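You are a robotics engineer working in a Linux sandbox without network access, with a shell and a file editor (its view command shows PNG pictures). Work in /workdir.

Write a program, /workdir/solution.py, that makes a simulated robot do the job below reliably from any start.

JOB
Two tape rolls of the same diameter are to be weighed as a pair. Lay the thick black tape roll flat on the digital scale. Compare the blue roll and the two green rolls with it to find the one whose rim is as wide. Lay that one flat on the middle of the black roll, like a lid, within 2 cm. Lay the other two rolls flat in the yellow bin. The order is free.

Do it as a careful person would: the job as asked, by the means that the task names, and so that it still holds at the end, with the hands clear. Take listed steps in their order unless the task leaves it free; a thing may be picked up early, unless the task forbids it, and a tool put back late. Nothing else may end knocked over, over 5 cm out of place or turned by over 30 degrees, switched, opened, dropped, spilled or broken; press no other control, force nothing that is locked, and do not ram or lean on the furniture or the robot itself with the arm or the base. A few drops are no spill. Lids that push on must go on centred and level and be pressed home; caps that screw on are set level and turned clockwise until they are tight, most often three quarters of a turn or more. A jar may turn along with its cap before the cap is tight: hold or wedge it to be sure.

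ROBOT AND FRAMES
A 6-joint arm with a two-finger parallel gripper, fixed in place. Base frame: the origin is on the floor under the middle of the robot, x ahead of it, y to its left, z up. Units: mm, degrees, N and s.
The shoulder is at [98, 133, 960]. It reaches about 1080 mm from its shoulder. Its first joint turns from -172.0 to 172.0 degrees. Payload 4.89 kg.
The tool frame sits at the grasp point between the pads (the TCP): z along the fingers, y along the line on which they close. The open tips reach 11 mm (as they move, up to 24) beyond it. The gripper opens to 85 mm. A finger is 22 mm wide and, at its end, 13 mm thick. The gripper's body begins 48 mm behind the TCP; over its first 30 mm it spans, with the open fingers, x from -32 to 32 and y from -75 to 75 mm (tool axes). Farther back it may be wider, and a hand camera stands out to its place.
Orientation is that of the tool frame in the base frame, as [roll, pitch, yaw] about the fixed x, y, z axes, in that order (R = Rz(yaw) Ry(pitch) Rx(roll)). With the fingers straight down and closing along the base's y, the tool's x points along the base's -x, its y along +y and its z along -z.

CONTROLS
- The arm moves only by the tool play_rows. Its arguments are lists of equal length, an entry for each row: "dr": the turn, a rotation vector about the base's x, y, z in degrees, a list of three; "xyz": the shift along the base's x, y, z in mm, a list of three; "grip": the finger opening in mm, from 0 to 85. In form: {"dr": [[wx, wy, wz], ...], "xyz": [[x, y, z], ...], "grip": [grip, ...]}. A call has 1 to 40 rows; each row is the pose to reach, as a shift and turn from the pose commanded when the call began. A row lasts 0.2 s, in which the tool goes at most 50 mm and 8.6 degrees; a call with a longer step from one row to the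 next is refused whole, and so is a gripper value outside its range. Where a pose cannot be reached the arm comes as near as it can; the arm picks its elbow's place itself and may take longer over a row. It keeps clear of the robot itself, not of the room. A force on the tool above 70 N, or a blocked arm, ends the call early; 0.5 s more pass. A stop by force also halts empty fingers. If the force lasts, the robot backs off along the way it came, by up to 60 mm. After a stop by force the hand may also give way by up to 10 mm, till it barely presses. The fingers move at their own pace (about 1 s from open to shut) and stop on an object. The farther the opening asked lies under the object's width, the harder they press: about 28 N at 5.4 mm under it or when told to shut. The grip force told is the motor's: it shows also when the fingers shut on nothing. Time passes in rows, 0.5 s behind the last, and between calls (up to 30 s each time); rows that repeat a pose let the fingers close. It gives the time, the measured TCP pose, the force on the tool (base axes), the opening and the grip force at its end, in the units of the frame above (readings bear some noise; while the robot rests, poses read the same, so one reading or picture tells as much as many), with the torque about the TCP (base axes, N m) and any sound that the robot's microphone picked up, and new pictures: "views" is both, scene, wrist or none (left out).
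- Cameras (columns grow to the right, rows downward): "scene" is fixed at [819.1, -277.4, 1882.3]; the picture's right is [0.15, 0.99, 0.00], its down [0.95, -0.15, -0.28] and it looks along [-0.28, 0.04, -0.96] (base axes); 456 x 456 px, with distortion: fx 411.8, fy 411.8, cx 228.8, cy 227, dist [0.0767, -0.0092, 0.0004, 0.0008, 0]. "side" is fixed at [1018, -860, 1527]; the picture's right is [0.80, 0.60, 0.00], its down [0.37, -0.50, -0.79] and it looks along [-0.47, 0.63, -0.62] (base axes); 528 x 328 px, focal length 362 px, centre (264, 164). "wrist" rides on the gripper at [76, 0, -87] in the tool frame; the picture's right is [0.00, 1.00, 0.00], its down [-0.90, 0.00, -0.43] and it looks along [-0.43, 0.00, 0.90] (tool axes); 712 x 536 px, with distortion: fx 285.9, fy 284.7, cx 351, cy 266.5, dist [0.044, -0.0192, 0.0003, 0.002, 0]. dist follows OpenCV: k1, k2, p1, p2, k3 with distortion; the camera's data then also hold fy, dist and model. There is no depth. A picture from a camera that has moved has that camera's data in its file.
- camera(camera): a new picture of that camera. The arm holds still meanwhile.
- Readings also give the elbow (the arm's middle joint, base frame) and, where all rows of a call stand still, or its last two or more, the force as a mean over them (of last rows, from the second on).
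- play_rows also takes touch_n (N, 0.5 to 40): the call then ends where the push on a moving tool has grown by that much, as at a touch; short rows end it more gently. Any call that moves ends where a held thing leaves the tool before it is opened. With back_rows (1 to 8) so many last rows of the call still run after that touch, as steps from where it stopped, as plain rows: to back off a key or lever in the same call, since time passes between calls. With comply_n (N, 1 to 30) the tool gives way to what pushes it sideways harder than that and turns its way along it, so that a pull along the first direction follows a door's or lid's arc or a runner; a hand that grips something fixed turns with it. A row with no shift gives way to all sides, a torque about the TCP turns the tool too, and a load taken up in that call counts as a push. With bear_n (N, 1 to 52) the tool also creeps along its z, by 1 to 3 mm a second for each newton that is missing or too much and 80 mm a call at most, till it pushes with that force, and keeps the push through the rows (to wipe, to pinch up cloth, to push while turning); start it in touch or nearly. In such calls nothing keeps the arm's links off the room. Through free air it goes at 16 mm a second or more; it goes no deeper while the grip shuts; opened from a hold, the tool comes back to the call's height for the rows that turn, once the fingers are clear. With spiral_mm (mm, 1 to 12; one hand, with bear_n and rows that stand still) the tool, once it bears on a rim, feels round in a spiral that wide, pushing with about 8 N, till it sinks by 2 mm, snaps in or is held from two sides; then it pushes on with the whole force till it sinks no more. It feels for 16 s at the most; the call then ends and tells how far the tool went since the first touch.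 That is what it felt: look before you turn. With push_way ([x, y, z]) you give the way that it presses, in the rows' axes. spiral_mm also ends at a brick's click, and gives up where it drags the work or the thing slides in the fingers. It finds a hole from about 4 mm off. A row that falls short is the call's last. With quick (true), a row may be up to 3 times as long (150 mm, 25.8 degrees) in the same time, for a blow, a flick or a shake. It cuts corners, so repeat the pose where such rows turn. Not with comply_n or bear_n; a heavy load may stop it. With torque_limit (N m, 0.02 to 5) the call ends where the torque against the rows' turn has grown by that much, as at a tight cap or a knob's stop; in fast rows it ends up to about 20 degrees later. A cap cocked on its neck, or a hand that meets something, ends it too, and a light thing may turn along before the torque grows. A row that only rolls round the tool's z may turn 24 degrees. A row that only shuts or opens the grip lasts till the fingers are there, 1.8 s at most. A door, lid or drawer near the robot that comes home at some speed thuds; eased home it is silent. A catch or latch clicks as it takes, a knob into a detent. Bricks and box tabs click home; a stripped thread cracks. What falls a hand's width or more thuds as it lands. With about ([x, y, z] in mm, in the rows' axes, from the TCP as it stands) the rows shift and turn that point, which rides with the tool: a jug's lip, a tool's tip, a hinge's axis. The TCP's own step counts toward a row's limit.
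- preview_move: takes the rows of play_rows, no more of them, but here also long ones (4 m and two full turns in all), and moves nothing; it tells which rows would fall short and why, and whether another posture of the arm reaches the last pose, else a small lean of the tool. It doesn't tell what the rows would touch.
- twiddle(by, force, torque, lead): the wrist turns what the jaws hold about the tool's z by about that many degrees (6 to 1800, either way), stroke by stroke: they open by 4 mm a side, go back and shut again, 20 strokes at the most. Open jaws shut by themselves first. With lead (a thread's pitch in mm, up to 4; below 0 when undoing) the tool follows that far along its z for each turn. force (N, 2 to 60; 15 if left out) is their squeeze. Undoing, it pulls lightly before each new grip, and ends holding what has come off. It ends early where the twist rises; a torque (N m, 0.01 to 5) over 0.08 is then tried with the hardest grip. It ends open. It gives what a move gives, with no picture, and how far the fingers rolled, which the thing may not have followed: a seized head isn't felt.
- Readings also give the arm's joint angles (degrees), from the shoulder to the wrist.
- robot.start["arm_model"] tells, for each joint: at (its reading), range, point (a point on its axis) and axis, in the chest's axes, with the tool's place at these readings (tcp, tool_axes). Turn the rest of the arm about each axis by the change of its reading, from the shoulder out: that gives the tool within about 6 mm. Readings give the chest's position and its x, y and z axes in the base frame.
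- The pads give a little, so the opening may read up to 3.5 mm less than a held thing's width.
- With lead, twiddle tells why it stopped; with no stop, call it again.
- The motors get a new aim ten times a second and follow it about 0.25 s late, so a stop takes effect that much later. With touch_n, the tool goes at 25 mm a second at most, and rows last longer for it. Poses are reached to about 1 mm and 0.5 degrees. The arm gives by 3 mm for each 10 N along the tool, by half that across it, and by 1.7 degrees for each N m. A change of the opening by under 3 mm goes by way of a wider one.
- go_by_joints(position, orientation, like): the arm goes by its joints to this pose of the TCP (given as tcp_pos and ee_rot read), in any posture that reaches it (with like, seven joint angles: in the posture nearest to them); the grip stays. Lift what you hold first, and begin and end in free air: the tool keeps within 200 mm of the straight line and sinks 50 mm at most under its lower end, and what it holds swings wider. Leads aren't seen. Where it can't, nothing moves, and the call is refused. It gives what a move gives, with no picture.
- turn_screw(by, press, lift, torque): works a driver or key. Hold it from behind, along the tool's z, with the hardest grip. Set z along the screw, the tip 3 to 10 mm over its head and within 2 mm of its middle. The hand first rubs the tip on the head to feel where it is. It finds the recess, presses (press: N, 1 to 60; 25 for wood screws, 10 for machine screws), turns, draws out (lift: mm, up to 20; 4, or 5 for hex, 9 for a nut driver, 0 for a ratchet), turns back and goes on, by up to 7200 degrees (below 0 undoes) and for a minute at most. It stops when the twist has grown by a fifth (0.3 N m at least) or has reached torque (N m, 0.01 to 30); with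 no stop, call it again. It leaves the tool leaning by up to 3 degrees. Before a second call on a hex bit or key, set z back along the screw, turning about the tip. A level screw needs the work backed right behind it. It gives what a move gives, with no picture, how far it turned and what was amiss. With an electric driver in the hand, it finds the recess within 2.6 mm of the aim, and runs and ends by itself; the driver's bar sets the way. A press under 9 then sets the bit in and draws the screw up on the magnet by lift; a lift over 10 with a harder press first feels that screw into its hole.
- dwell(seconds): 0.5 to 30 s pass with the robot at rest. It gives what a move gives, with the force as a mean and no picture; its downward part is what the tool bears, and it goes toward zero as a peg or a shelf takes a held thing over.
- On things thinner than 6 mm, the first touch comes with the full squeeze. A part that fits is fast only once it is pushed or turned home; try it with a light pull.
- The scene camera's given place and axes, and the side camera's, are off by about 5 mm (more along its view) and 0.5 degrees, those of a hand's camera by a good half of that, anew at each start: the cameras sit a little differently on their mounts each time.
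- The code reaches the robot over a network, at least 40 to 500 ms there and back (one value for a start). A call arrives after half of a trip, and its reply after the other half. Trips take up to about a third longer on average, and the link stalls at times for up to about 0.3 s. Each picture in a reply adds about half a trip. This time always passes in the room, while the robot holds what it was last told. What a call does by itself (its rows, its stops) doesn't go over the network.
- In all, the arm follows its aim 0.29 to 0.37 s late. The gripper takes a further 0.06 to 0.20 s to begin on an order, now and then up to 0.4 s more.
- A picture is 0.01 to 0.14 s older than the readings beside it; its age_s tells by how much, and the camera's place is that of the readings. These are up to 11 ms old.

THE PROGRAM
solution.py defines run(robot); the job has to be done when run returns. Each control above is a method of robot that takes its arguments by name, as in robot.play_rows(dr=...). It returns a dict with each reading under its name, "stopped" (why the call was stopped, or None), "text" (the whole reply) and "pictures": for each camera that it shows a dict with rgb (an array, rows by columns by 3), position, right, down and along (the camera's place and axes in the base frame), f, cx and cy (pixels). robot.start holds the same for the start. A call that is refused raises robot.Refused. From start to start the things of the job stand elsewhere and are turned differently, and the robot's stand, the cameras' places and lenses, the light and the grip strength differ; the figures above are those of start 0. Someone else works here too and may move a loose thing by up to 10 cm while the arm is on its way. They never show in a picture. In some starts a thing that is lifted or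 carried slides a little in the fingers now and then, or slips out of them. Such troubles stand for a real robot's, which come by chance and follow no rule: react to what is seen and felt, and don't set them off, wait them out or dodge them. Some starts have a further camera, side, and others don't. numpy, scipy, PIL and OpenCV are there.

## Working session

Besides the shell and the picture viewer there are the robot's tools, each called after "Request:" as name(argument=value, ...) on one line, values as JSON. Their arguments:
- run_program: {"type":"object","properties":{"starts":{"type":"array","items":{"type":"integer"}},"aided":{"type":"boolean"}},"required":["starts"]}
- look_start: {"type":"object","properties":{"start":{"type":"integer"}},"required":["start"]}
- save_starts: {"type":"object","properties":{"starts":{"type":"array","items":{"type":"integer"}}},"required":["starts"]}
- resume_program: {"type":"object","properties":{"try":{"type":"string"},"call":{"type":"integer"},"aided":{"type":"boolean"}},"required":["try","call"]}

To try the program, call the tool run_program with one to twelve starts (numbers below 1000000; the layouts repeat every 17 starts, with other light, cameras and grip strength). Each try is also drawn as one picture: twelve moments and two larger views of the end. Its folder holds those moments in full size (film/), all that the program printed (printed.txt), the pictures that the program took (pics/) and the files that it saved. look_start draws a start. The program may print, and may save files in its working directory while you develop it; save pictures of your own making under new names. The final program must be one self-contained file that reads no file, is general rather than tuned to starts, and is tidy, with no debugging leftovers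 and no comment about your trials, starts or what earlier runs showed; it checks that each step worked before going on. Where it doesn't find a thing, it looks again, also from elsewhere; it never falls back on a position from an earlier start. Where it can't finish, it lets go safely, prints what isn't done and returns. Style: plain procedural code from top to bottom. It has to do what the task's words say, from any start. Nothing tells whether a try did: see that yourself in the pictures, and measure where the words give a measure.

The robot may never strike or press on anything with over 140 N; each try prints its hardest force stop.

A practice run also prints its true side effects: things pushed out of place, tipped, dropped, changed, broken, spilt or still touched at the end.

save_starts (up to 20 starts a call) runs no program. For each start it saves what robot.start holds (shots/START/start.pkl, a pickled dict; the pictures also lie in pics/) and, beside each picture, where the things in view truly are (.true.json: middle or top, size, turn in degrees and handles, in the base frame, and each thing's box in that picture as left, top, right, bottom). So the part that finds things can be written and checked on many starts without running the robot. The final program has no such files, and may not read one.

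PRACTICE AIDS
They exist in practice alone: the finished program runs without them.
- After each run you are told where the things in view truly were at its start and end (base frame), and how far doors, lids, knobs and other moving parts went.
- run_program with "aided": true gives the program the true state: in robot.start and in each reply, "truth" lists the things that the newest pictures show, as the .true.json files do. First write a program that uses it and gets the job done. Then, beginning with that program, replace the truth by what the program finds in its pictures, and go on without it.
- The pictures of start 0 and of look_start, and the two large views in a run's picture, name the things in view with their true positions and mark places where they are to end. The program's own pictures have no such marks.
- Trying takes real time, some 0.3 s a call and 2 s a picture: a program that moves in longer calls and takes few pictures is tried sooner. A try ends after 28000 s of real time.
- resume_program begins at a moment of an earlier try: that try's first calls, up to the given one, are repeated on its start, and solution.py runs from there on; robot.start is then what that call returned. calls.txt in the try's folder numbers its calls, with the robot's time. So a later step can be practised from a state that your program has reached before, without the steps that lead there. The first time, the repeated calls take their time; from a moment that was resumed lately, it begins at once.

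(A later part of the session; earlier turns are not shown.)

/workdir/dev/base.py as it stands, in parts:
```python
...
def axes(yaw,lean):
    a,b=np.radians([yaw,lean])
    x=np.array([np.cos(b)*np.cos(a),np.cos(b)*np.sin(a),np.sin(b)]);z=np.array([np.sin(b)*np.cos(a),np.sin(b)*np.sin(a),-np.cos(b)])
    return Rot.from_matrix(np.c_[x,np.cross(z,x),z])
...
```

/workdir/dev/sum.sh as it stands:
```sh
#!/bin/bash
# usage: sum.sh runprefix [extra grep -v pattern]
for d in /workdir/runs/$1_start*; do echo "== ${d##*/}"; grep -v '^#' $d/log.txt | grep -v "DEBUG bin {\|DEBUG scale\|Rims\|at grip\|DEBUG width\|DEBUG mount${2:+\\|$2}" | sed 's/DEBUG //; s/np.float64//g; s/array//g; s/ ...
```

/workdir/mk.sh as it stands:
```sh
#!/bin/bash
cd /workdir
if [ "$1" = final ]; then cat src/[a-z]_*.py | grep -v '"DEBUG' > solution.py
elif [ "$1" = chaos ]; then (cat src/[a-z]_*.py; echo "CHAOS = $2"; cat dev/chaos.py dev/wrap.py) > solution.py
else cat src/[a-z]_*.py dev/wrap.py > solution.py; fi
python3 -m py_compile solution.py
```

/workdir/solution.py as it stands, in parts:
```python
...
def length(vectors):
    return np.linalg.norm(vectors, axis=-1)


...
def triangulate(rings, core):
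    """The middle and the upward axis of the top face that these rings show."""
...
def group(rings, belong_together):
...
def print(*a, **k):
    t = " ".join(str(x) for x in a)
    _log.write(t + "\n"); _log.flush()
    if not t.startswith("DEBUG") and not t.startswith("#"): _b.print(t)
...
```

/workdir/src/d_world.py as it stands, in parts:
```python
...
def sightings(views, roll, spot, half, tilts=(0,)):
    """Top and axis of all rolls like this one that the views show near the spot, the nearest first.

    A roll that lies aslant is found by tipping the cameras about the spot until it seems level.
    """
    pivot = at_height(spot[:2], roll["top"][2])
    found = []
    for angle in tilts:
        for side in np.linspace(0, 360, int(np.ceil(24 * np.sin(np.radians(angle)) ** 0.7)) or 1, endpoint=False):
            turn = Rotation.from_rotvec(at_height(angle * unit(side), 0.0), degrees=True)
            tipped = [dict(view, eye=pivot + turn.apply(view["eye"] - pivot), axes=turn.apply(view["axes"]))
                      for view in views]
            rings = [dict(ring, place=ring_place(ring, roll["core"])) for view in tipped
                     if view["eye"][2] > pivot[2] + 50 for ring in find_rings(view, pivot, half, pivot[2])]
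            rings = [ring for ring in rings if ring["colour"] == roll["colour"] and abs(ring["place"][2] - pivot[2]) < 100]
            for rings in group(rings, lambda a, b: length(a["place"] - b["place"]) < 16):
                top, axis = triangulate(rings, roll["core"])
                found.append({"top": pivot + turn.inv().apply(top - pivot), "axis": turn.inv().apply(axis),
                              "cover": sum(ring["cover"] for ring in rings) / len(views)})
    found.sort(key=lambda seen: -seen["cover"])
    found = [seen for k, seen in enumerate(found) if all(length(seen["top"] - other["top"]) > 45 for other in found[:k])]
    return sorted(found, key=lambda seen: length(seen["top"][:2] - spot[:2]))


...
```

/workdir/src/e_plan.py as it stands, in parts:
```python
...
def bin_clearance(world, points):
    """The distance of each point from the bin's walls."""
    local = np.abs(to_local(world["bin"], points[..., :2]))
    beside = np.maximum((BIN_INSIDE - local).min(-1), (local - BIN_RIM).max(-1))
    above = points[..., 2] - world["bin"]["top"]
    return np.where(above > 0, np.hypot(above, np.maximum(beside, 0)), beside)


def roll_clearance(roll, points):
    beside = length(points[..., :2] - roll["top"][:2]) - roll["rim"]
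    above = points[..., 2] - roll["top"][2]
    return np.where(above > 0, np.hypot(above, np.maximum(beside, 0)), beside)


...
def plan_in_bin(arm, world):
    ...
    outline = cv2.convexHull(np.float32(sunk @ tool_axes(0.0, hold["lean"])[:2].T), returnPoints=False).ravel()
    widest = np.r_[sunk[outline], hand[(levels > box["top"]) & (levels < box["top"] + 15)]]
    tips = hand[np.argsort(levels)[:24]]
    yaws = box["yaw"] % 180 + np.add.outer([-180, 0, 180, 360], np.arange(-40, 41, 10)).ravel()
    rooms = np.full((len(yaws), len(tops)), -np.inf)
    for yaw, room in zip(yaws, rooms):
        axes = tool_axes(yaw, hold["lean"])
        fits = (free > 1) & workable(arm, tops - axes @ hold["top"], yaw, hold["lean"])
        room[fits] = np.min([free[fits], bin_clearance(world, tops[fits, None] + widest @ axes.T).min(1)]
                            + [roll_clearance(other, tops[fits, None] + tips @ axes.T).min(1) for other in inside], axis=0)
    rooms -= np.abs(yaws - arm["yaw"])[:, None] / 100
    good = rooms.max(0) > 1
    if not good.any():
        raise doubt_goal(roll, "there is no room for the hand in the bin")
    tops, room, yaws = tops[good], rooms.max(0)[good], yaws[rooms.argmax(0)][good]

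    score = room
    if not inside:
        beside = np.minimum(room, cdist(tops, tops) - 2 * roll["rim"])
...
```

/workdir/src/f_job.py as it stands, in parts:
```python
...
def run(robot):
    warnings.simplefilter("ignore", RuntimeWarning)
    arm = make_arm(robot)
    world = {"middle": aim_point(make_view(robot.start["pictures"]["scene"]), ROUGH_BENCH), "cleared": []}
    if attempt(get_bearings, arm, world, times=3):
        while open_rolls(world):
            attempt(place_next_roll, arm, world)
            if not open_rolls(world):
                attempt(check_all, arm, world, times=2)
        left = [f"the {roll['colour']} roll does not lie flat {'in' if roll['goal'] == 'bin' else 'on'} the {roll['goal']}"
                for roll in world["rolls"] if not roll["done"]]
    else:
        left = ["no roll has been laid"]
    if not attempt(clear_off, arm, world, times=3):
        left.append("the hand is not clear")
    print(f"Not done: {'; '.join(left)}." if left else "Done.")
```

```bash
cd /workdir; dev/sum.sh 027 | cut -c1-1500; cat dev/wrap.py
```

```text
== 027_start522
rough bin {'xy': 528.87754505, -657.09780205, 'yaw': 52.0, 'top': 959.952478524286, 'score': np.float321.0}|rough scale {'xy': 349.01086769, -406.29569649, 'yaw': 224.0, 'top': 867.952478524286, 'score': np.float320.95045495}|located black 515. -176.7 897.5 tilt 0.4 cover 1.00|grip black hold lean 0 side 47 yaw 0 lean 0 room 62.8|hover -0.4, -0. , -0.1|in hand -0.5 -0.7 -0.2 tilt 0.6 cover 0.82|in hand 0. 0.4 -0. tilt 0.2 cover 0.78|goal -0.4, 0.5, 0.1|down -0.6 0.3 -0.9 sag 0.4 True|confirm black 381.1, -408.5, 915.6, 1.8, 1.0|located blue 787.1 -30.1 874.8 tilt 0.1 cover 1.00|grip blue hold lean 0 side 46 yaw 185 lean 0 room 16.1|hover 0.9, 0.5, -0.5|in hand 0.3 0.2 -0.4 tilt 0.3 cover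 0.79|in hand -0.2 0.2 -0.2 tilt 0.4 cover 0.79|goal 0.3, 0.4, -0.5|down -0.5 -0. -0.4 sag 0.3 True|confirm blue 380.6, -408.5, 940. , 2.6, 1.0|located green 582.3 -287.1 868.5 tilt 0.6 cover 1.00|grip green hold lean 14 side 0 yaw 190 lean 14 room 14.9|hover 2. , -75.6, -0.7|Setback: the green roll does not show where it was.|located green 583.9 -362.3 868.8 tilt 0.3 cover 1.00|grip green hold lean 14 side 0 yaw 190 lean 14 room 16.7|hover 0.7, -0.2, -1. |in hand 0.1 0.4 -1.3 tilt 0.2 cover 1.00|bin -27. 27. yaw 231 room 11.4 pair 11.2|in hand 0.3 -0.2 0.1 tilt 0.3 cover 1.00|goal -0.5, 0.6, 0.0|bin -27. -27. yaw 231 room 11.5 pair 10.8|down 0.1 -0.3 -1.1 sag 0.1 True|confirm green 546.9, -690.9, 872.2, 5.4, 1.0|located green 698.1 -164. 868.8 tilt 0.2 cover 1.00|grip green hold lean 14 side 
== 027_start525
rough bin {'xy': 487.19134431, -593.45061009, 'yaw': 132.0, 'top': 959.6372124919302, 'score': np.float320.99541354}|rough scale {'xy': 337.01370368, -432.11998656, 'yaw': 224.0, 'top': 867.6372124919302, 'score': np.float320.8677272}|located black 520.4 -327.2 897.7 tilt 0.2 cover 1.00|grip black hold lean 0 side 47 yaw 40 lean 0 room 40.9|hover -0.1, -0.1, -0.2|in hand -0.7 -0.3 -0.9 tilt 0.1 cover 0.83|in hand -0.1 0.2 0.1 tilt 0.4 cover 0.83|goal -0.7, -0.1, 0.3|down 0. -0.4 -0.2 sag 0.4 True|confirm black 344.6, -443.7, 915.7, 2.6, 1.0|located blue 658.2 -220.2 874.9 tilt 0.1 cover 1.00|grip blue hold lean 0 side 46 yaw 160 lean 0 room 19.1|hover 0.4, -0.2, -0. |in hand -0.3 0.3 -7.7 tilt 1.7 cover 0.67|in hand unknown|Setback: the blue roll has slid in the fingers.|down 0.4 -0.6 7.8 sag 22.3 True|located blue 658.4 -220.8 874.8 tilt 0.2 cover 1.00|grip blue hold lean 0 side 46 yaw 165 lean 0 room 18.6|hover 0.4, -0.1, 0. |in hand -0.5 0. -0.6 tilt 0.1 cover 0.76|in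 hand 0.4 0.4 0.3 tilt 0.8 cover 0.76|goal 0.4, 0.5, 0.1|down 0.2 0.2 0.6 sag 0.4 True|confirm blue 344.1, -443.8, 940.6, 1.8, 1.0|located green 757.9 -300.1 868.8 tilt 0.1 cover 1.00|grip green hold lean 14 side 0 yaw 250 lean 14 room 18.6|hover 0.3, 0.2, -0.6|in hand -0.7 0.3 -0.9 tilt 0.2 cover 1.00|bin -27. 24. yaw -47 room 10.1 pair 10.1|in hand -0.3 0.7 0. tilt 0.2 cover 1.00|goal 0.1, -0.1, -0.1|bin 27. -24. yaw 123 room 11.4 pair 11.0|down -0.2 0.3 3. sag 0.1 True|confirm green 481.5, -559.7, 872.1, 3.
== 027_start530
rough bin {'xy': 560.42082313, -690.14829834, 'yaw': 48.0, 'top': 960.2111197677758, 'score': np.float321.0}|rough scale {'xy': 362.23087651, -471.43530164, 'yaw': 224.0, 'top': 868.2111197677758, 'score': np.float320.96526456}|located black 460.4 -294.5 898.6 tilt 0.3 cover 1.00|grip black hold lean 0 side 47 yaw -20 lean 0 room 81.8|hover -0.3, -0.3, 0.2|in hand -1.3 -0.9 -3.4 tilt 0.5 cover 0.79|in hand -0. -0.3 0. tilt 0.1 cover 0.81|goal 0.2, -0.7, 0.1|down 0.1 0.6 -0.2 sag 0.3 True|confirm black 380.6, -479. , 916.8, 3.5, 1.0|located blue 743.8 -119.9 875.6 tilt 0.2 cover 1.00|grip blue hold lean 0 side 46 yaw 200 lean 0 room 20.1|hover 0.4, 0.7, -0.1|in hand -0.5 0.1 0.2 tilt 0.2 cover 0.81|in hand -0. 0.3 -0.1 tilt 0.4 cover 0.78|goal 0.5, 0.9, 0.1|down -0.3 -0.3 -0. sag 0.4 True|confirm blue 380.1, -479.9, 941. , 1.4, 1.0|located green 744.6 -292.9 869.5 tilt 0.3 cover 1.00|grip green hold lean 14 side 0 yaw 240 lean 14 room 19.7|hover 0.4, 0.5, -0.3|in hand -0.5 0.2 -1.4 tilt 0.1 cover 1.00|bin -27. 27. yaw 229 room 12.0 pair 10.9|in hand 0.4 -0.1 0.2 tilt 0.4 cover 1.00|goal 0.6, 0.7, 0.1|bin 27. -24. yaw 49 room 11.3 pair 10.8|down -0.2 -0.1 0.8 sag 0.1 True|confirm green 599. , -684. , 873.7, 4.7, 1.0|located green 654.1 -560.4 869.7 tilt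 0.5 cover 1.00|grip green hold lean 14 side 0 yaw 185 lean 14 room 16.4|hover 0.6, 0.3, -0.5|in hand 0.3 -0.4 -0. tilt 0.5 cover 1.00|bin -27. 27. yaw 209 room 11.0 pair 11.0|in hand -0.7 0.5 0.4 tilt 0.6 cover 1.00|goal 0.5, 0.
== 027_start545
rough bin {'xy': 482.54066887, -659.42827291, 'yaw': 28.0, 'top': 959.5264002751803, 'score': np.float321.0}|rough scale {'xy': 330.72372981, -442.13739291, 'yaw': 224.0, 'top': 867.5264002751803, 'score': np.float320.98984545}|located black 626. -204.8 896.8 tilt 0.4 cover 1.00|grip black hold lean 0 side 47 yaw 0 lean 0 room 44.5|hover -0.9, -0.6, -1.1|in hand -0.5 -0.5 -0.5 tilt 0.7 cover 0.81|in hand -0.1 -0.4 -0.6 tilt 0.2 cover 0.81|goal 1. , 0.9, 0.2|down 0.7 0.1 -1.9 sag 0.1 True|confirm black 347.1, -443.3, 913.6, 1.7, 1.0|located blue 732.5 -49.7 873.8 tilt 0.3 cover 1.00|grip blue hold lean 0 side 46 yaw 185 lean 0 room 14.2|hover -56. , 51.9, -1.8|Setback: the blue roll does not show where it was.|located blue 675.9 0.9 873.8 tilt 0.6 cover 1.00|grip blue hold lean 0 side 46 yaw 195 lean 0 room 13.9|hover 0.9, 0.9, -1.5|in hand 2. 1.3 -1.4 tilt 0.0 cover 0.76|in hand -0.4 0.5 0.6 tilt 0.5 cover 0.76|goal 0.2, -0.1, 0.1|down -0.1 0.3 0.7 sag 0.2 True|confirm blue 345.7, -443.7, 938. , 1.6, 1.0|located green 821.9 -527.9 867.2 tilt 3.4 cover 1.00|grip green hold lean 14 side 0 yaw 290 lean 14 room 11.2|hover -0.7, 1.1, -3. |in hand 0.4 0.1 -4.2 tilt 0.0 cover 1.00|bin -24. -27. yaw 227 room 13.3 pair 10.3|in hand 0.6 0.7 0.1 tilt 0.2 cover 1.00|goal -0.5, -0.6, -0.1|bin 27. 24. yaw 37 room 11.6 pair 10.7|down 0.4 -0.6 -3.5 sag 0.1 True|confirm green 498.3, -621.1, 865.9, 2.8, 1.0|located green 498.6 -621. 871.7 tilt 3.8 cover 0.94|located green 744.1 -290.3 868.1 ti
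== 027_start551
rough bin {'xy': 571.5566238 , -602.02695377, 'yaw': 36.0, 'top': 960.3448684164365, 'score': np.float320.9924204}|rough scale {'xy': 362.7346993 , -402.26141166, 'yaw': 224.0, 'top': 868.3448684164365, 'score': np.float320.9921355}|located black 515.8 -204.3 897.3 tilt 0.4 cover 1.00|grip black hold lean 0 side -47 yaw 0 lean 0 room 44.9|hover -0.9, 0.1, -0.9|in hand -1.1 0.4 -0.7 tilt 0.3 cover 0.79|in hand 0. 0.6 -0. tilt 0.3 cover 0.79|goal 0.4, -0.1, -0.2|down 0.1 0.8 -1. sag 0.1 True|confirm black 380.7, -408.4, 914.1, 1.4, 1.0|located blue 666.3 -9.8 874.4 tilt 0.2 cover 1.00|grip blue hold lean 0 side 46 yaw 195 lean 0 room 12.5|hover 1.5, 1. , -0.8|in hand 1. 1.6 -0. tilt 0.1 cover 0.78|in hand 0.2 -0. -0.2 tilt 0.4 cover 0.78|goal 1.5, 1.4, 0.2|down -0.4 -0.3 0.5 sag 0.2 True|confirm blue 379.2, -408.5, 938.6, 2.6, 1.0|located green 866. -290.6 868.6 tilt 1.2 cover 1.00|grip green hold lean 14 side 0 yaw 295 lean 14 room 16.9|hover -0.7, 0.8, -3.2|in hand -0.3 0.1 -1.9 tilt 0.4 cover 1.00|bin -27. -24. yaw 227 room 12.7 pair 9.9|in hand -0.9 0.2 0. tilt 0.3 cover 1.00|goal -0.2, 0.1, -0.1|bin 27. -24. yaw 37 room 11.5 pair 11.4|down -1. -0.7 -2.7 sag 0.1 True|confirm green 607.3, -599. , 867.5, 3.5, 1.0|located green 674.4 -197. 869. tilt 0.3 cover 1.00|grip green hold lean 14 side 0 yaw 40 lean 14 room 15.3|hover -1. , -1. , -2.8|in hand -0.3 0.3 -4.3 tilt 0.2 cover 1.00|bin -27. 27. yaw 197 room 9.9 pair 9.9|in hand -0.5 1. 0.6 tilt 0.2 cover 1.00|goal -0.4, 0.4, 
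== 027_start557
rough bin {'xy': 598.51213156, -625.77824804, 'yaw': 220.0, 'top': 959.1622804041116, 'score': np.float320.9528957}|rough scale {'xy': 431.25598318, -399.88002237, 'yaw': 224.0, 'top': 867.1622804041116, 'score': np.float320.9575887}|located black 567.9 -193.3 896.1 tilt 0.4 cover 1.00|grip black hold lean 0 side -47 yaw -5 lean 0 room 44.1|hover -0.9, -0.5, -0.8|in hand -0.6 -0.4 0.2 tilt 0.0 cover 0.85|in hand 0. 0. -0.5 tilt 0.5 cover 0.86|goal -0.4, -1.2, 0.4|down -0.6 0.3 -1.2 sag 0.1 True|confirm black 453.1, -407.3, 914. , 4.2, 1.0|located blue 764.4 -30.6 873.6 tilt 0.3 cover 1.00|grip blue hold lean 0 side 46 yaw 190 lean 0 room 15.4|hover 0.4, 0.7, -1. |in hand -0.6 0.3 -2. tilt 0.2 cover 0.81|in hand 0.3 0.2 -0.4 tilt 0.4 cover 0.78|goal 1.6, 0.9, -0.3|down 0.4 -0.3 -0.7 sag 0.4 True|confirm blue 453.5, -408. , 938.4, 1.7, 1.0|located green 734.4 -210.9 867.2 tilt 0.2 cover 1.00|grip green hold lean 14 side 0 yaw 230 lean 14 room 13.9|hover -0.9, 0.7, -0.9|in hand -0. 0.7 -1.7 tilt 0.7 cover 1.00|bin 27. -24. yaw 40 room 11.4 pair 10.8|in hand 1.4 0.7 0.1 tilt 1.0 cover 1.00|goal 2.2, 0.3, 0.1|bin 27. -27. yaw 40 room 12.2 pair 11.8|down -0.6 -0.4 -1.9 sag 0.5 True|confirm green 631.9, -626.8, 870.2, 0.2, 1.0|located green 869.3 -99.9 867.1 tilt 0.3 cover 1.00|grip green hold lean 14 side 0 yaw 20 lean 14 room 10.9|hover -0.1, -0.3, -0.7|in hand -0.6 -0.8 -1.3 tilt 0.7 cover 1.00|bin -24. 27. yaw 200 room 10.3 pair 10.3|in hand 1.3 0.6 0.2 tilt 0.7 cover 1.00|goal 
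== 027_start558
rough bin {'xy': 535.92039332, -669.69756687, 'yaw': 44.0, 'top': 958.4105372726775, 'score': np.float320.924698}|rough scale {'xy': 362.42141405, -399.34205243, 'yaw': 224.0, 'top': 866.4105372726775, 'score': np.float320.83395666}|located black 499.3 -259.5 895.1 tilt 0.3 cover 1.00|grip black hold lean 0 side 46 yaw -10 lean 0 room 79.9|hover -0.5, 0.5, -0.6|in hand -0.6 -0.9 -1.2 tilt 0.3 cover 0.85|in hand 0.3 0.2 -0. tilt 0.2 cover 0.83|goal 1.1, 1. , 0.1|down 0.4 -0.2 -2.1 sag 0.2 True|confirm black 380.6, -410.4, 912.7, 1.4, 1.0|located blue 777.1 25.5 872.3 tilt 0.1 cover 1.00|grip blue hold lean 0 side 46 yaw 190 lean 0 room 12.6|hover 0.7, 0.3, -1.2|in hand 0.2 -0.1 -1.5 tilt 0.1 cover 0.79|in hand 0.1 -0.4 0.3 tilt 0.1 cover 0.79|goal 1.3, 1.3, -0. |down -0.2 -0.1 -0. sag 0.0 True|confirm blue 380.3, -410. , 937.4, 2.2, 1.0|located green 601.3 -369.3 866.6 tilt 0.5 cover 1.00|grip green hold lean 14 side 0 yaw 190 lean 14 room 13.8|hover -0.4, 0.2, -1.8|in hand 0.3 -0.1 -1.9 tilt 0.1 cover 1.00|bin -27. -27. yaw 224 room 11.3 pair 11.3|in hand -0.2 -0. 0.4 tilt 0.3 cover 1.00|goal -0.9, -1.5, -0.1|bin -27. -27. yaw 224 room 11.5 pair 10.9|down 0.3 0. -2.8 sag 0.1 True|confirm green 538. , -709.6, 870.1, 4.3, 1.0|located green 860.7 -263.8 865.3 tilt 0.8 cover 1.00|grip green hold lean 14 side 0 yaw 310 lean 14 room 6.7|grip green hold lean 14 side 0 yaw 280 lean 14 room 6.7|hover -0. , -0.6, -0.3|in hand -0.6 0.1 -1.8 tilt 0.0 cover 1.00|bin 24. 27. yaw 64 room 10
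== 027_start563
rough bin {'xy': 468.01959771, -630.58565575, 'yaw': 224.0, 'top': 959.4531040616087, 'score': np.float320.9375113}|rough scale {'xy': 293.70613125, -406.89208094, 'yaw': 224.0, 'top': 867.4531040616087, 'score': np.float320.9858272}|located black 481.4 -305.6 897.4 tilt 0.1 cover 1.00|grip black hold lean 0 side -47 yaw -5 lean 0 room 42.3|hover 0.2, -0.2, -0.4|in hand 0.6 -0. -0.1 tilt 0.5 cover 0.82|in hand 0. -0.1 -0.1 tilt 0.2 cover 0.82|goal 0.5, 0.1, 0.1|down -0.2 0.3 -0.4 sag 0.1 True|confirm black 309.6, -409.3, 915.4, 2.9, 1.0|located blue 506.7 -73.7 874.4 tilt 0.2 cover 1.00|grip blue hold lean 0 side 46 yaw 200 lean 0 room 17.9|hover 0.6, 0.3, -0.3|in hand 1. 0.2 -0.9 tilt 0.1 cover 0.79|in hand 0. 0.3 0.2 tilt 0.3 cover 0.79|goal -0.2, 0.4, -0.2|down -0.8 -0. -0.1 sag 0.4 True|confirm blue 308.9, -409.2, 940. , 2.7, 1.0|located green 587.4 -507.7 868.5 tilt 0.3 cover 1.00|grip green hold lean 14 side 0 yaw 210 lean 14 room 16.9|hover 0.1, 0. , -0.9|in hand 0. 0.1 -1.1 tilt 0.3 cover 1.00|bin -27. -27. yaw 225 room 11.3 pair 10.9|in hand 0.1 -0.5 0.2 tilt 0.5 cover 1.00|goal -0.2, 0. , -0.0|bin -27. -27. yaw 225 room 11.8 pair 11.3|down 0. -0.2 -0.7 sag 0.1 True|confirm green 466.9, -661. , 872. , 1.1, 1.0|located green 695.7 -170.5 868.4 tilt 0.2 cover 1.00|grip green hold lean 14 side 0 yaw 220 lean 14 room 18.2|hover -0.3, -0.1, -0.4|in hand 0.3 -0. -1.2 tilt 0.1 cover 1.00|bin 24. 27. yaw 65 room 11.2 pair 11.2|in hand 1.7 0.6 0.8 tilt 0.3 cover 1.00|goal 0.5
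== 027_start572
rough bin {'xy': 551.6591609 , -596.60928836, 'yaw': 136.0, 'top': 959.5304112099179, 'score': np.float321.0}|rough scale {'xy': 439.70722492, -449.49374764, 'yaw': 44.0, 'top': 867.5304112099179, 'score': np.float320.91644937}|located black 509.6 -225.5 897.3 tilt 0.4 cover 1.00|grip black hold lean 0 side -47 yaw 30 lean 0 room 55.1|hover -34.6, -46.2, -0.4|Setback: the black roll does not show where it was.|located black 475. -271.2 897.2 tilt 0.3 cover 1.00|grip black hold lean 0 side -47 yaw 30 lean 0 room 52.4|hover -0.3, -0.7, -0.2|in hand -0. -0.5 -0.5 tilt 0.3 cover 0.83|in hand -0.1 0.9 0.5 tilt 0.2 cover 0.85|goal -0.2, 0.5, 0.0|down -0.5 1. 0.1 sag 0.2 True|confirm black 415.2, -442.7, 915.6, 1.9, 1.0|located blue 810. 11.5 874.3 tilt 0.5 cover 1.00|grip blue hold lean 0 side 46 yaw 190 lean 0 room 14.3|hover 0.6, 0. , -0.1|in hand 0.6 1. 0.4 tilt 0.1 cover 0.79|in hand -0.2 0.3 -0.3 tilt 0.1 cover 0.81|goal 0.1, 0.3, -0.3|down 0.8 1. -1.4 sag 0.2 True|confirm blue 415.9, -441.3, 939.8, 0.2, 1.0|located green 797.5 -273.8 868.5 tilt 0.5 cover 1.00|grip green hold lean 14 side 0 yaw 260 lean 14 room 19.2|hover -0.2, 0.1, -0.2|in hand -0.2 -0.6 -0.2 tilt 0.5 cover 1.00|bin -24. -27. yaw -24 room 10.8 pair 10.0|in hand 0.5 0.2 -0.4 tilt 0.2 cover 1.00|goal 0.4, 0. , 0.1|bin -27. -27. yaw -24 room 12.3 pair 11.3|down -1.3 -0.5 -0.5 sag 0.2 True|confirm green 579.4, -598.3, 873.4, 3.4, 1.0|located green 869.7 -480.6 868.1 tilt 0.7 cover 1.00|grip green hold lean 14 sid
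== 027_start573
rough bin {'xy': 549.7941129 , -662.21880897, 'yaw': 52.0, 'top': 959.6227452237407, 'score': np.float321.0}|rough scale {'xy': 369.88890967, -410.9586768 , 'yaw': 224.0, 'top': 867.6227452237407, 'score': np.float320.969799}|located black 514.3 -177.4 897.6 tilt 0.2 cover 1.00|grip black hold lean 0 side 47 yaw -10 lean 0 room 62.3|hover 76.9, 36.2, -0.7|Setback: the black roll does not show where it was.|located black 591.9 -140.6 897.6 tilt 0.4 cover 1.00|grip black hold lean 0 side 47 yaw 20 lean 0 room 41.3|hover -0.5, -0.5, -0.4|in hand -0.4 -1.3 0. tilt 0.4 cover 0.78|in hand 0.1 -0.2 0.1 tilt 0.7 cover 0.75|goal 0.4, 0.3, 0.3|down 0.4 -0.2 -1.1 sag 0.5 True|confirm black |located black 379.9 -409.7 915.5 tilt 0.2 cover 1.00|located blue 786.6 -30.9 874.1 tilt 0.2 cover 1.00|grip blue hold lean 0 side 46 yaw 185 lean 0 room 15.7|hover 0.9, 0.7, -0.2|in hand 0.7 0. -0. tilt 0.3 cover 0.75|in hand 0.2 -0. -0.1 tilt 0.3 cover 0.78|goal 1. , 0.9, -0.2|down -0.6 -0.7 -0.5 sag 0.2 True|confirm blue 378. , -410.4, 939.5, 1.6, 1.0|located green 581.6 -287.9 868.6 tilt 0.3 cover 0.95|grip green hold lean 14 side 0 yaw 190 lean 14 room 15.3|hover 0.5, -0.1, -1.3|in hand 0.5 -0.2 -0.7 tilt 0.3 cover 1.00|bin -27. -27. yaw 231 room 11.4 pair 11.4|in hand -0.7 0.3 0. tilt 0.1 cover 1.00|goal -0. , 0.1, -0.0|bin 27. -24. yaw 51 room 11.5 pair 10.9|down -0.3 -0.2 -1.3 sag 0.1 True|confirm green 577.4, -647.7, 871.9, 2.8, 1.0|located green 697.7 -165.1 868.8 tilt 0.6 cover 1.00|grip g
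== 027_start591
rough bin {'xy': 596.70056994, -629.42906112, 'yaw': 40.0, 'top': 960.2316027832543, 'score': np.float321.0}|rough scale {'xy': 448.06947374, -398.44142306, 'yaw': 224.0, 'top': 868.2316027832543, 'score': np.float320.9972661}|located black 566.4 -193.1 898.2 tilt 0.1 cover 1.00|grip black hold lean 0 side -47 yaw -15 lean 0 room 45.7|hover 64.6, -28.8, -0.3|Setback: the black roll does not show where it was.|located black 631.4 -221.8 897.9 tilt 0.3 cover 1.00|grip black hold lean 0 side 47 yaw 0 lean 0 room 54.5|hover -0. , -0.5, -0.1|in hand -0.7 -0.2 0. tilt 0.1 cover 0.81|in hand -0.3 -0.2 -0.5 tilt 0.4 cover 0.81|goal 0.8, -0.2, 0.3|down 0.2 -0. -0.3 sag 0.3 True|confirm black 450.4, -407.2, 916.1, 2.8, 1.0|located blue 763. -30.2 874.9 tilt 0.2 cover 1.00|grip blue hold lean 0 side 46 yaw 190 lean 0 room 15.7|hover 0.4, 0.6, -0.6|in hand -1.1 0.5 -0.7 tilt 0.1 cover 0.81|Setback: the blue roll slipped out of the fingers.|located blue 570.5 -279.7 875. tilt 0.2 cover 1.00|located blue 570.6 -279.7 875. tilt 0.2 cover 1.00|grip blue hold lean 0 side 46 yaw 235 lean 0 room 16.2|hover -0.1, 0.4, -0.5|in hand -0.6 1.1 0.2 tilt 0.4 cover 0.79|Setback: the blue roll slipped out of the fingers.|located blue 541. -297.2 874.8 tilt 0.2 cover 1.00|located blue 541.1 -297.4 874.9 tilt 0.3 cover 1.00|grip blue hold lean 0 side 46 yaw 240 lean 0 room 13.8|hover -0.3, 0.8, -0.4|in hand -0.8 1.4 -4.3 tilt 0.0 cover 0.78|in hand -0.3 -0.3 -0.2 tilt 0.6 cover 0.78|goal -0.3, -0.1, -0.3|
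== 027_start595
rough bin {'xy': 591.44774624, -527.2637489 , 'yaw': 48.0, 'top': 960.5351907022938, 'score': np.float321.0}|rough scale {'xy': 404.16715406, -364.35105365, 'yaw': 224.0, 'top': 868.5351907022938, 'score': np.float320.9886446}|located black 508.8 -224.6 898.9 tilt 0.2 cover 1.00|grip black hold lean 0 side 47 yaw 0 lean 0 room 71.1|hover -0.5, -0.8, -0. |in hand 0. -1.4 0.1 tilt 0.3 cover 0.81|in hand 0. 0.1 0. tilt 0.2 cover 0.81|goal -1. , -0.3, 0.1|down 0.8 0.2 2.3 sag 0.3 True|confirm black 417. , -373.1, 916.9, 3.1, 1.0|located blue 679.7 23. 876.1 tilt 0.1 cover 1.00|grip blue hold lean 0 side 46 yaw 200 lean 0 room 20.0|hover -0.1, 0.9, -0.2|in hand 0.3 0.1 0.5 tilt 0.8 cover 0.82|Setback: the blue roll slipped out of the fingers.|located blue 525.2 -275.9 876.1 tilt 0.5 cover 1.00|located blue 525.3 -276. 875.9 tilt 0.1 cover 1.00|grip blue hold lean 0 side -46 yaw 205 lean 0 room 18.9|hover 0.3, 0.2, 0.1|in hand 0.6 0.1 -0.1 tilt 0.2 cover 0.82|in hand -0.2 0.1 -0.4 tilt 0.1 cover 0.81|goal 0.3, 0.3, -0.1|down 0.5 -0.1 0.4 sag 0.1 True|confirm blue 416.7, -373.4, 941.7, 1.7, 1.0|located green 804.9 -208.1 869.8 tilt 0.3 cover 1.00|grip green hold lean 14 side 0 yaw 260 lean 14 room 19.3|hover -0.4, 0.8, 0.2|in hand -0.1 -0.7 0.1 tilt 0.4 cover 1.00|bin 24. 27. yaw 65 room 11.8 pair 10.9|in hand 0.6 -1.2 0.2 tilt 0.2 cover 1.00|goal -0.1, -0.7, -0.1|bin 27. -27. yaw 45 room 12.3 pair 11.2|down -0.4 0.5 0.6 sag 0.1 True|confirm green 628.8, -526. , 873.9, 2.6, 1.0|loca


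# ======== development wrapper
import sys as _sys, time as _time, traceback as _tb, builtins as _b
_log = None
def print(*a, **k):
    t = " ".join(str(x) for x in a)
    _log.write(t + "\n"); _log.flush()
    if not t.startswith("DEBUG") and not t.startswith("#"): _b.print(t)
class _Spy:
    def __init__(s, r): s.r = r; s.start = r.start; s.Refused = r.Refused; s.n = 0; s.seen = {}
    def __getattr__(s, name):
        def call(**k):
            o = getattr(s.r, name)(**k); s.n += 1
            if name == "play_rows":
                print("#", s.n, "t%.0f" % o["clock"], len(k["xyz"]), "rows g%.0f" % k["grip"][-1], "touch" if "touch_n" in k else "", o["tcp_pos"], "w", o["grip_width"], "F", o["wrist_force"], "M", o["moment"], o["stopped"] or "",
                      [l for l in o["text"].split("\n") if l.split(":")[0] not in ("clock","tcp_pos","ee_rot","wrist_force","moment","grip_width","grasp_force","joint angles","elbow","chest position","chest axes","mean force","joints allow a turn about the tool's z of","truth")] or "")
            else: print("#", s.n, name, k)
            if o.get("truth") and o.get("pictures"):
                print("#   truth", [(t["name"][:4], t.get("centre", t.get("top")), t.get("tilt")) for t in o["truth"] if "tape" in t["name"] or t["name"] in ("done bin", "digital scale pan")])
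            return o
        return call
_run = run
def run(robot):
    global _log
    _log = open("log.txt", "w"); t = _time.time()
    try: _run(_Spy(robot))
    except Exception: print(_tb.format_exc()[-700:])
    print("DEBUG real %.0f cpu %.0f" % (_time.time() - t, _time.process_time()))
```

```bash
cd /workdir; ./mk.sh final; wc -l solution.py; python3 -m pyflakes solution.py 2>&1 | head; python3 -m pycodestyle --max-line-length=125 solution.py 2>&1 | head; awk 'length>120{print FILENAME": "FNR": "length}' solution.py; grep -n "print(\|open(\|DEBUG\|truth" solution.py; tail -c 300 solution.py | cat -A | tail -3
python3 - <<'E'
import ast,re
src=open('solution.py').read()
t=ast.parse(src)
names=[n.name for n in t.body if isinstance(n,(ast.FunctionDef,ast.ClassDef))]+[x.id for n in t.body if isinstance(n,ast.Assign) for x in n.targets if isinstance(x,ast.Name)]+[a.asname or a.name for n in t.body if isinstance(n,(ast.Import,ast.ImportFrom)) for a in n.names]
for n in names:
    c=len(re.findall(r'\b'+n+r'\b',src))
    if c<2: print("unused",n)
for f in ast.walk(t):
    if isinstance(f,ast.FunctionDef):
        st={x.id for x in ast.walk(f) if isinstance(x,ast.Name) and isinstance(x.ctx,ast.Store)}|{a.arg for a in f.args.args}
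        ld={x.id for x in ast.walk(f) if isinstance(x,ast.Name) and isinstance(x.ctx,ast.Load)}
        if st-ld-{'_'}: print(f.name, st-ld-{'_'})
E
```

```text
1193 solution.py
python3.13: No module named pyflakes
python3.13: No module named pycodestyle
solution.py: 699: 123
solution.py: 705: 121
solution.py: 967: 123
solution.py: 1187: 123
1121:    print("Rims:", ", ".join(f"{roll['colour']} {2 * roll['rim']:.0f} mm" for roll in world["rolls"]))
1174:            print(f"Setback: {setback}.")
1193:    print(f"Not done: {'; '.join(left)}." if left else "Done.")
    if not attempt(clear_off, arm, world, times=3):$
        left.append("the hand is not clear")$
    print(f"Not done: {'; '.join(left)}." if left else "Done.")$
unused run
```

```bash
cd /workdir; cat dev/ed.py; python3 - <<'E'
def sub(f,a,b):
    s=open(f).read(); assert s.count(a)==1,(f,a,s.count(a)); open(f,'w').write(s.replace(a,b))
sub('src/d_world.py','''            rings = [ring for ring in rings if ring["colour"] == roll["colour"] and abs(ring["place"][2] - pivot[2]) < 100]
            for rings in group(rings, lambda a, b: length(a["place"] - b["place"]) < 16):
                top, axis = triangulate(rings, roll["core"])
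                found.append({"top": pivot + turn.inv().apply(top - pivot), "axis": turn.inv().apply(axis),
                              "cover": sum(ring["cover"] for ring in rings) / len(views)})
''','''            rings = [ring for ring in rings
                     if ring["colour"] == roll["colour"] and abs(ring["place"][2] - pivot[2]) < 100]
            for same in group(rings, lambda a, b: length(a["place"] - b["place"]) < 16):
                top, axis = triangulate(same, roll["core"])
                found.append({"top": pivot + turn.inv().apply(top - pivot), "axis": turn.inv().apply(axis),
                              "cover": sum(ring["cover"] for ring in same) / len(views)})
''')
sub('src/d_world.py','''    found = [seen for k, seen in enumerate(found) if all(length(seen["top"] - other["top"]) > 45 for other in found[:k])]
''','''    found = [seen for k, seen in enumerate(found)
             if all(length(seen["top"] - other["top"]) > 45 for other in found[:k])]
''')
sub('src/e_plan.py','''        room[fits] = np.min([free[fits], bin_clearance(world, tops[fits, None] + widest @ axes.T).min(1)]
                            + [roll_clearance(other, tops[fits, None] + tips @ axes.T).min(1) for other in inside], axis=0)
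''','''        to_walls = bin_clearance(world, tops[fits, None] + widest @ axes.T).min(1)
        to_rolls = [roll_clearance(other, tops[fits, None] + tips @ axes.T).min(1) for other in inside]
        room[fits] = np.min([free[fits], to_walls, *to_rolls], axis=0)
''')
sub('src/f_job.py','''        left = [f"the {roll['colour']} roll does not lie flat {'in' if roll['goal'] == 'bin' else 'on'} the {roll['goal']}"
                for roll in world["rolls"] if not roll["done"]]
''','''        left = [f"the {roll['colour']} roll does not lie flat at its place ({roll['goal']})"
                for roll in world["rolls"] if not roll["done"]]
''')
E
./mk.sh final; awk 'length>120{print FILENAME": "FNR": "length}' solution.py; grep -n -B3 -A2 '^# -----' solution.py | grep -v '^--$' | cut -c1-90 | head -60; md5sum solution.py
```

```text
def sub(path, old, new, count=1):
    path='/workdir/src/'+path
    s=open(path).read()
    assert s.count(old)>=1, (path, old)
    open(path,'w').write(s.replace(old,new,count))
def between(path, a, b, new):
    path='/workdir/src/'+path
    s=open(path).read()
    i=s.index(a); j=s.index(b,i+1) if b else len(s)
    open(path,'w').write(s[:i]+new+s[j:])
45-    """A step did not work out and has to be begun again."""
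46-
47-
48:# ---------------------------------------------------------------- geometry
49-
50-def ramp(value, low, high):
107-    return middle, radius, on
108-
109-
110:# ---------------------------------------------------------------- pictures
111-
112-def make_view(picture, mount=np.zeros(6)):
173-    return steps[peak] + shift * step, np.where((top >= before) & (top >= after), top,
174-
175-
176:# ---------------------------------------------------------------- finding the rolls
177-
178-def along_spokes(view, middle, spokes, radii, z):
316-    return fit.x[:6], fit.x[6:].reshape(-1, 4)
317-
318-
319:# ---------------------------------------------------------------- finding the bin and
320-
321-def bin_evidence(rgb, step):
431-    return dict(scale, yaw=scale["yaw"] + 180 * np.argmin(on / around))
432-
433-
434:# ---------------------------------------------------------------- the arm
435-
436-def tool_axes(yaw, lean):
592-    return [look_at(arm, spot, 235 * unit(inward + turn), 280) for turn in (-35.0, 45.
593-
594-
595:# ---------------------------------------------------------------- knowing where thing
596-
597-def aim_point(view, z):
782-        roll["done"] = lies_right(arm, world, roll)
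783-
784-
785:# ---------------------------------------------------------------- room for the hand
786-
787-def tip_reach(opening):
985-    return tops[best], yaws[best]
986-
987-
988:# ---------------------------------------------------------------- handling a roll
989-
990-def check_hold(arm, view):
1112-        withdraw(arm)
1113-
1114-
1115:# ---------------------------------------------------------------- the job
1116-
1117-def assign_goals(world):
980c7a49932b7a07050157b00e315b67  solution.py
```

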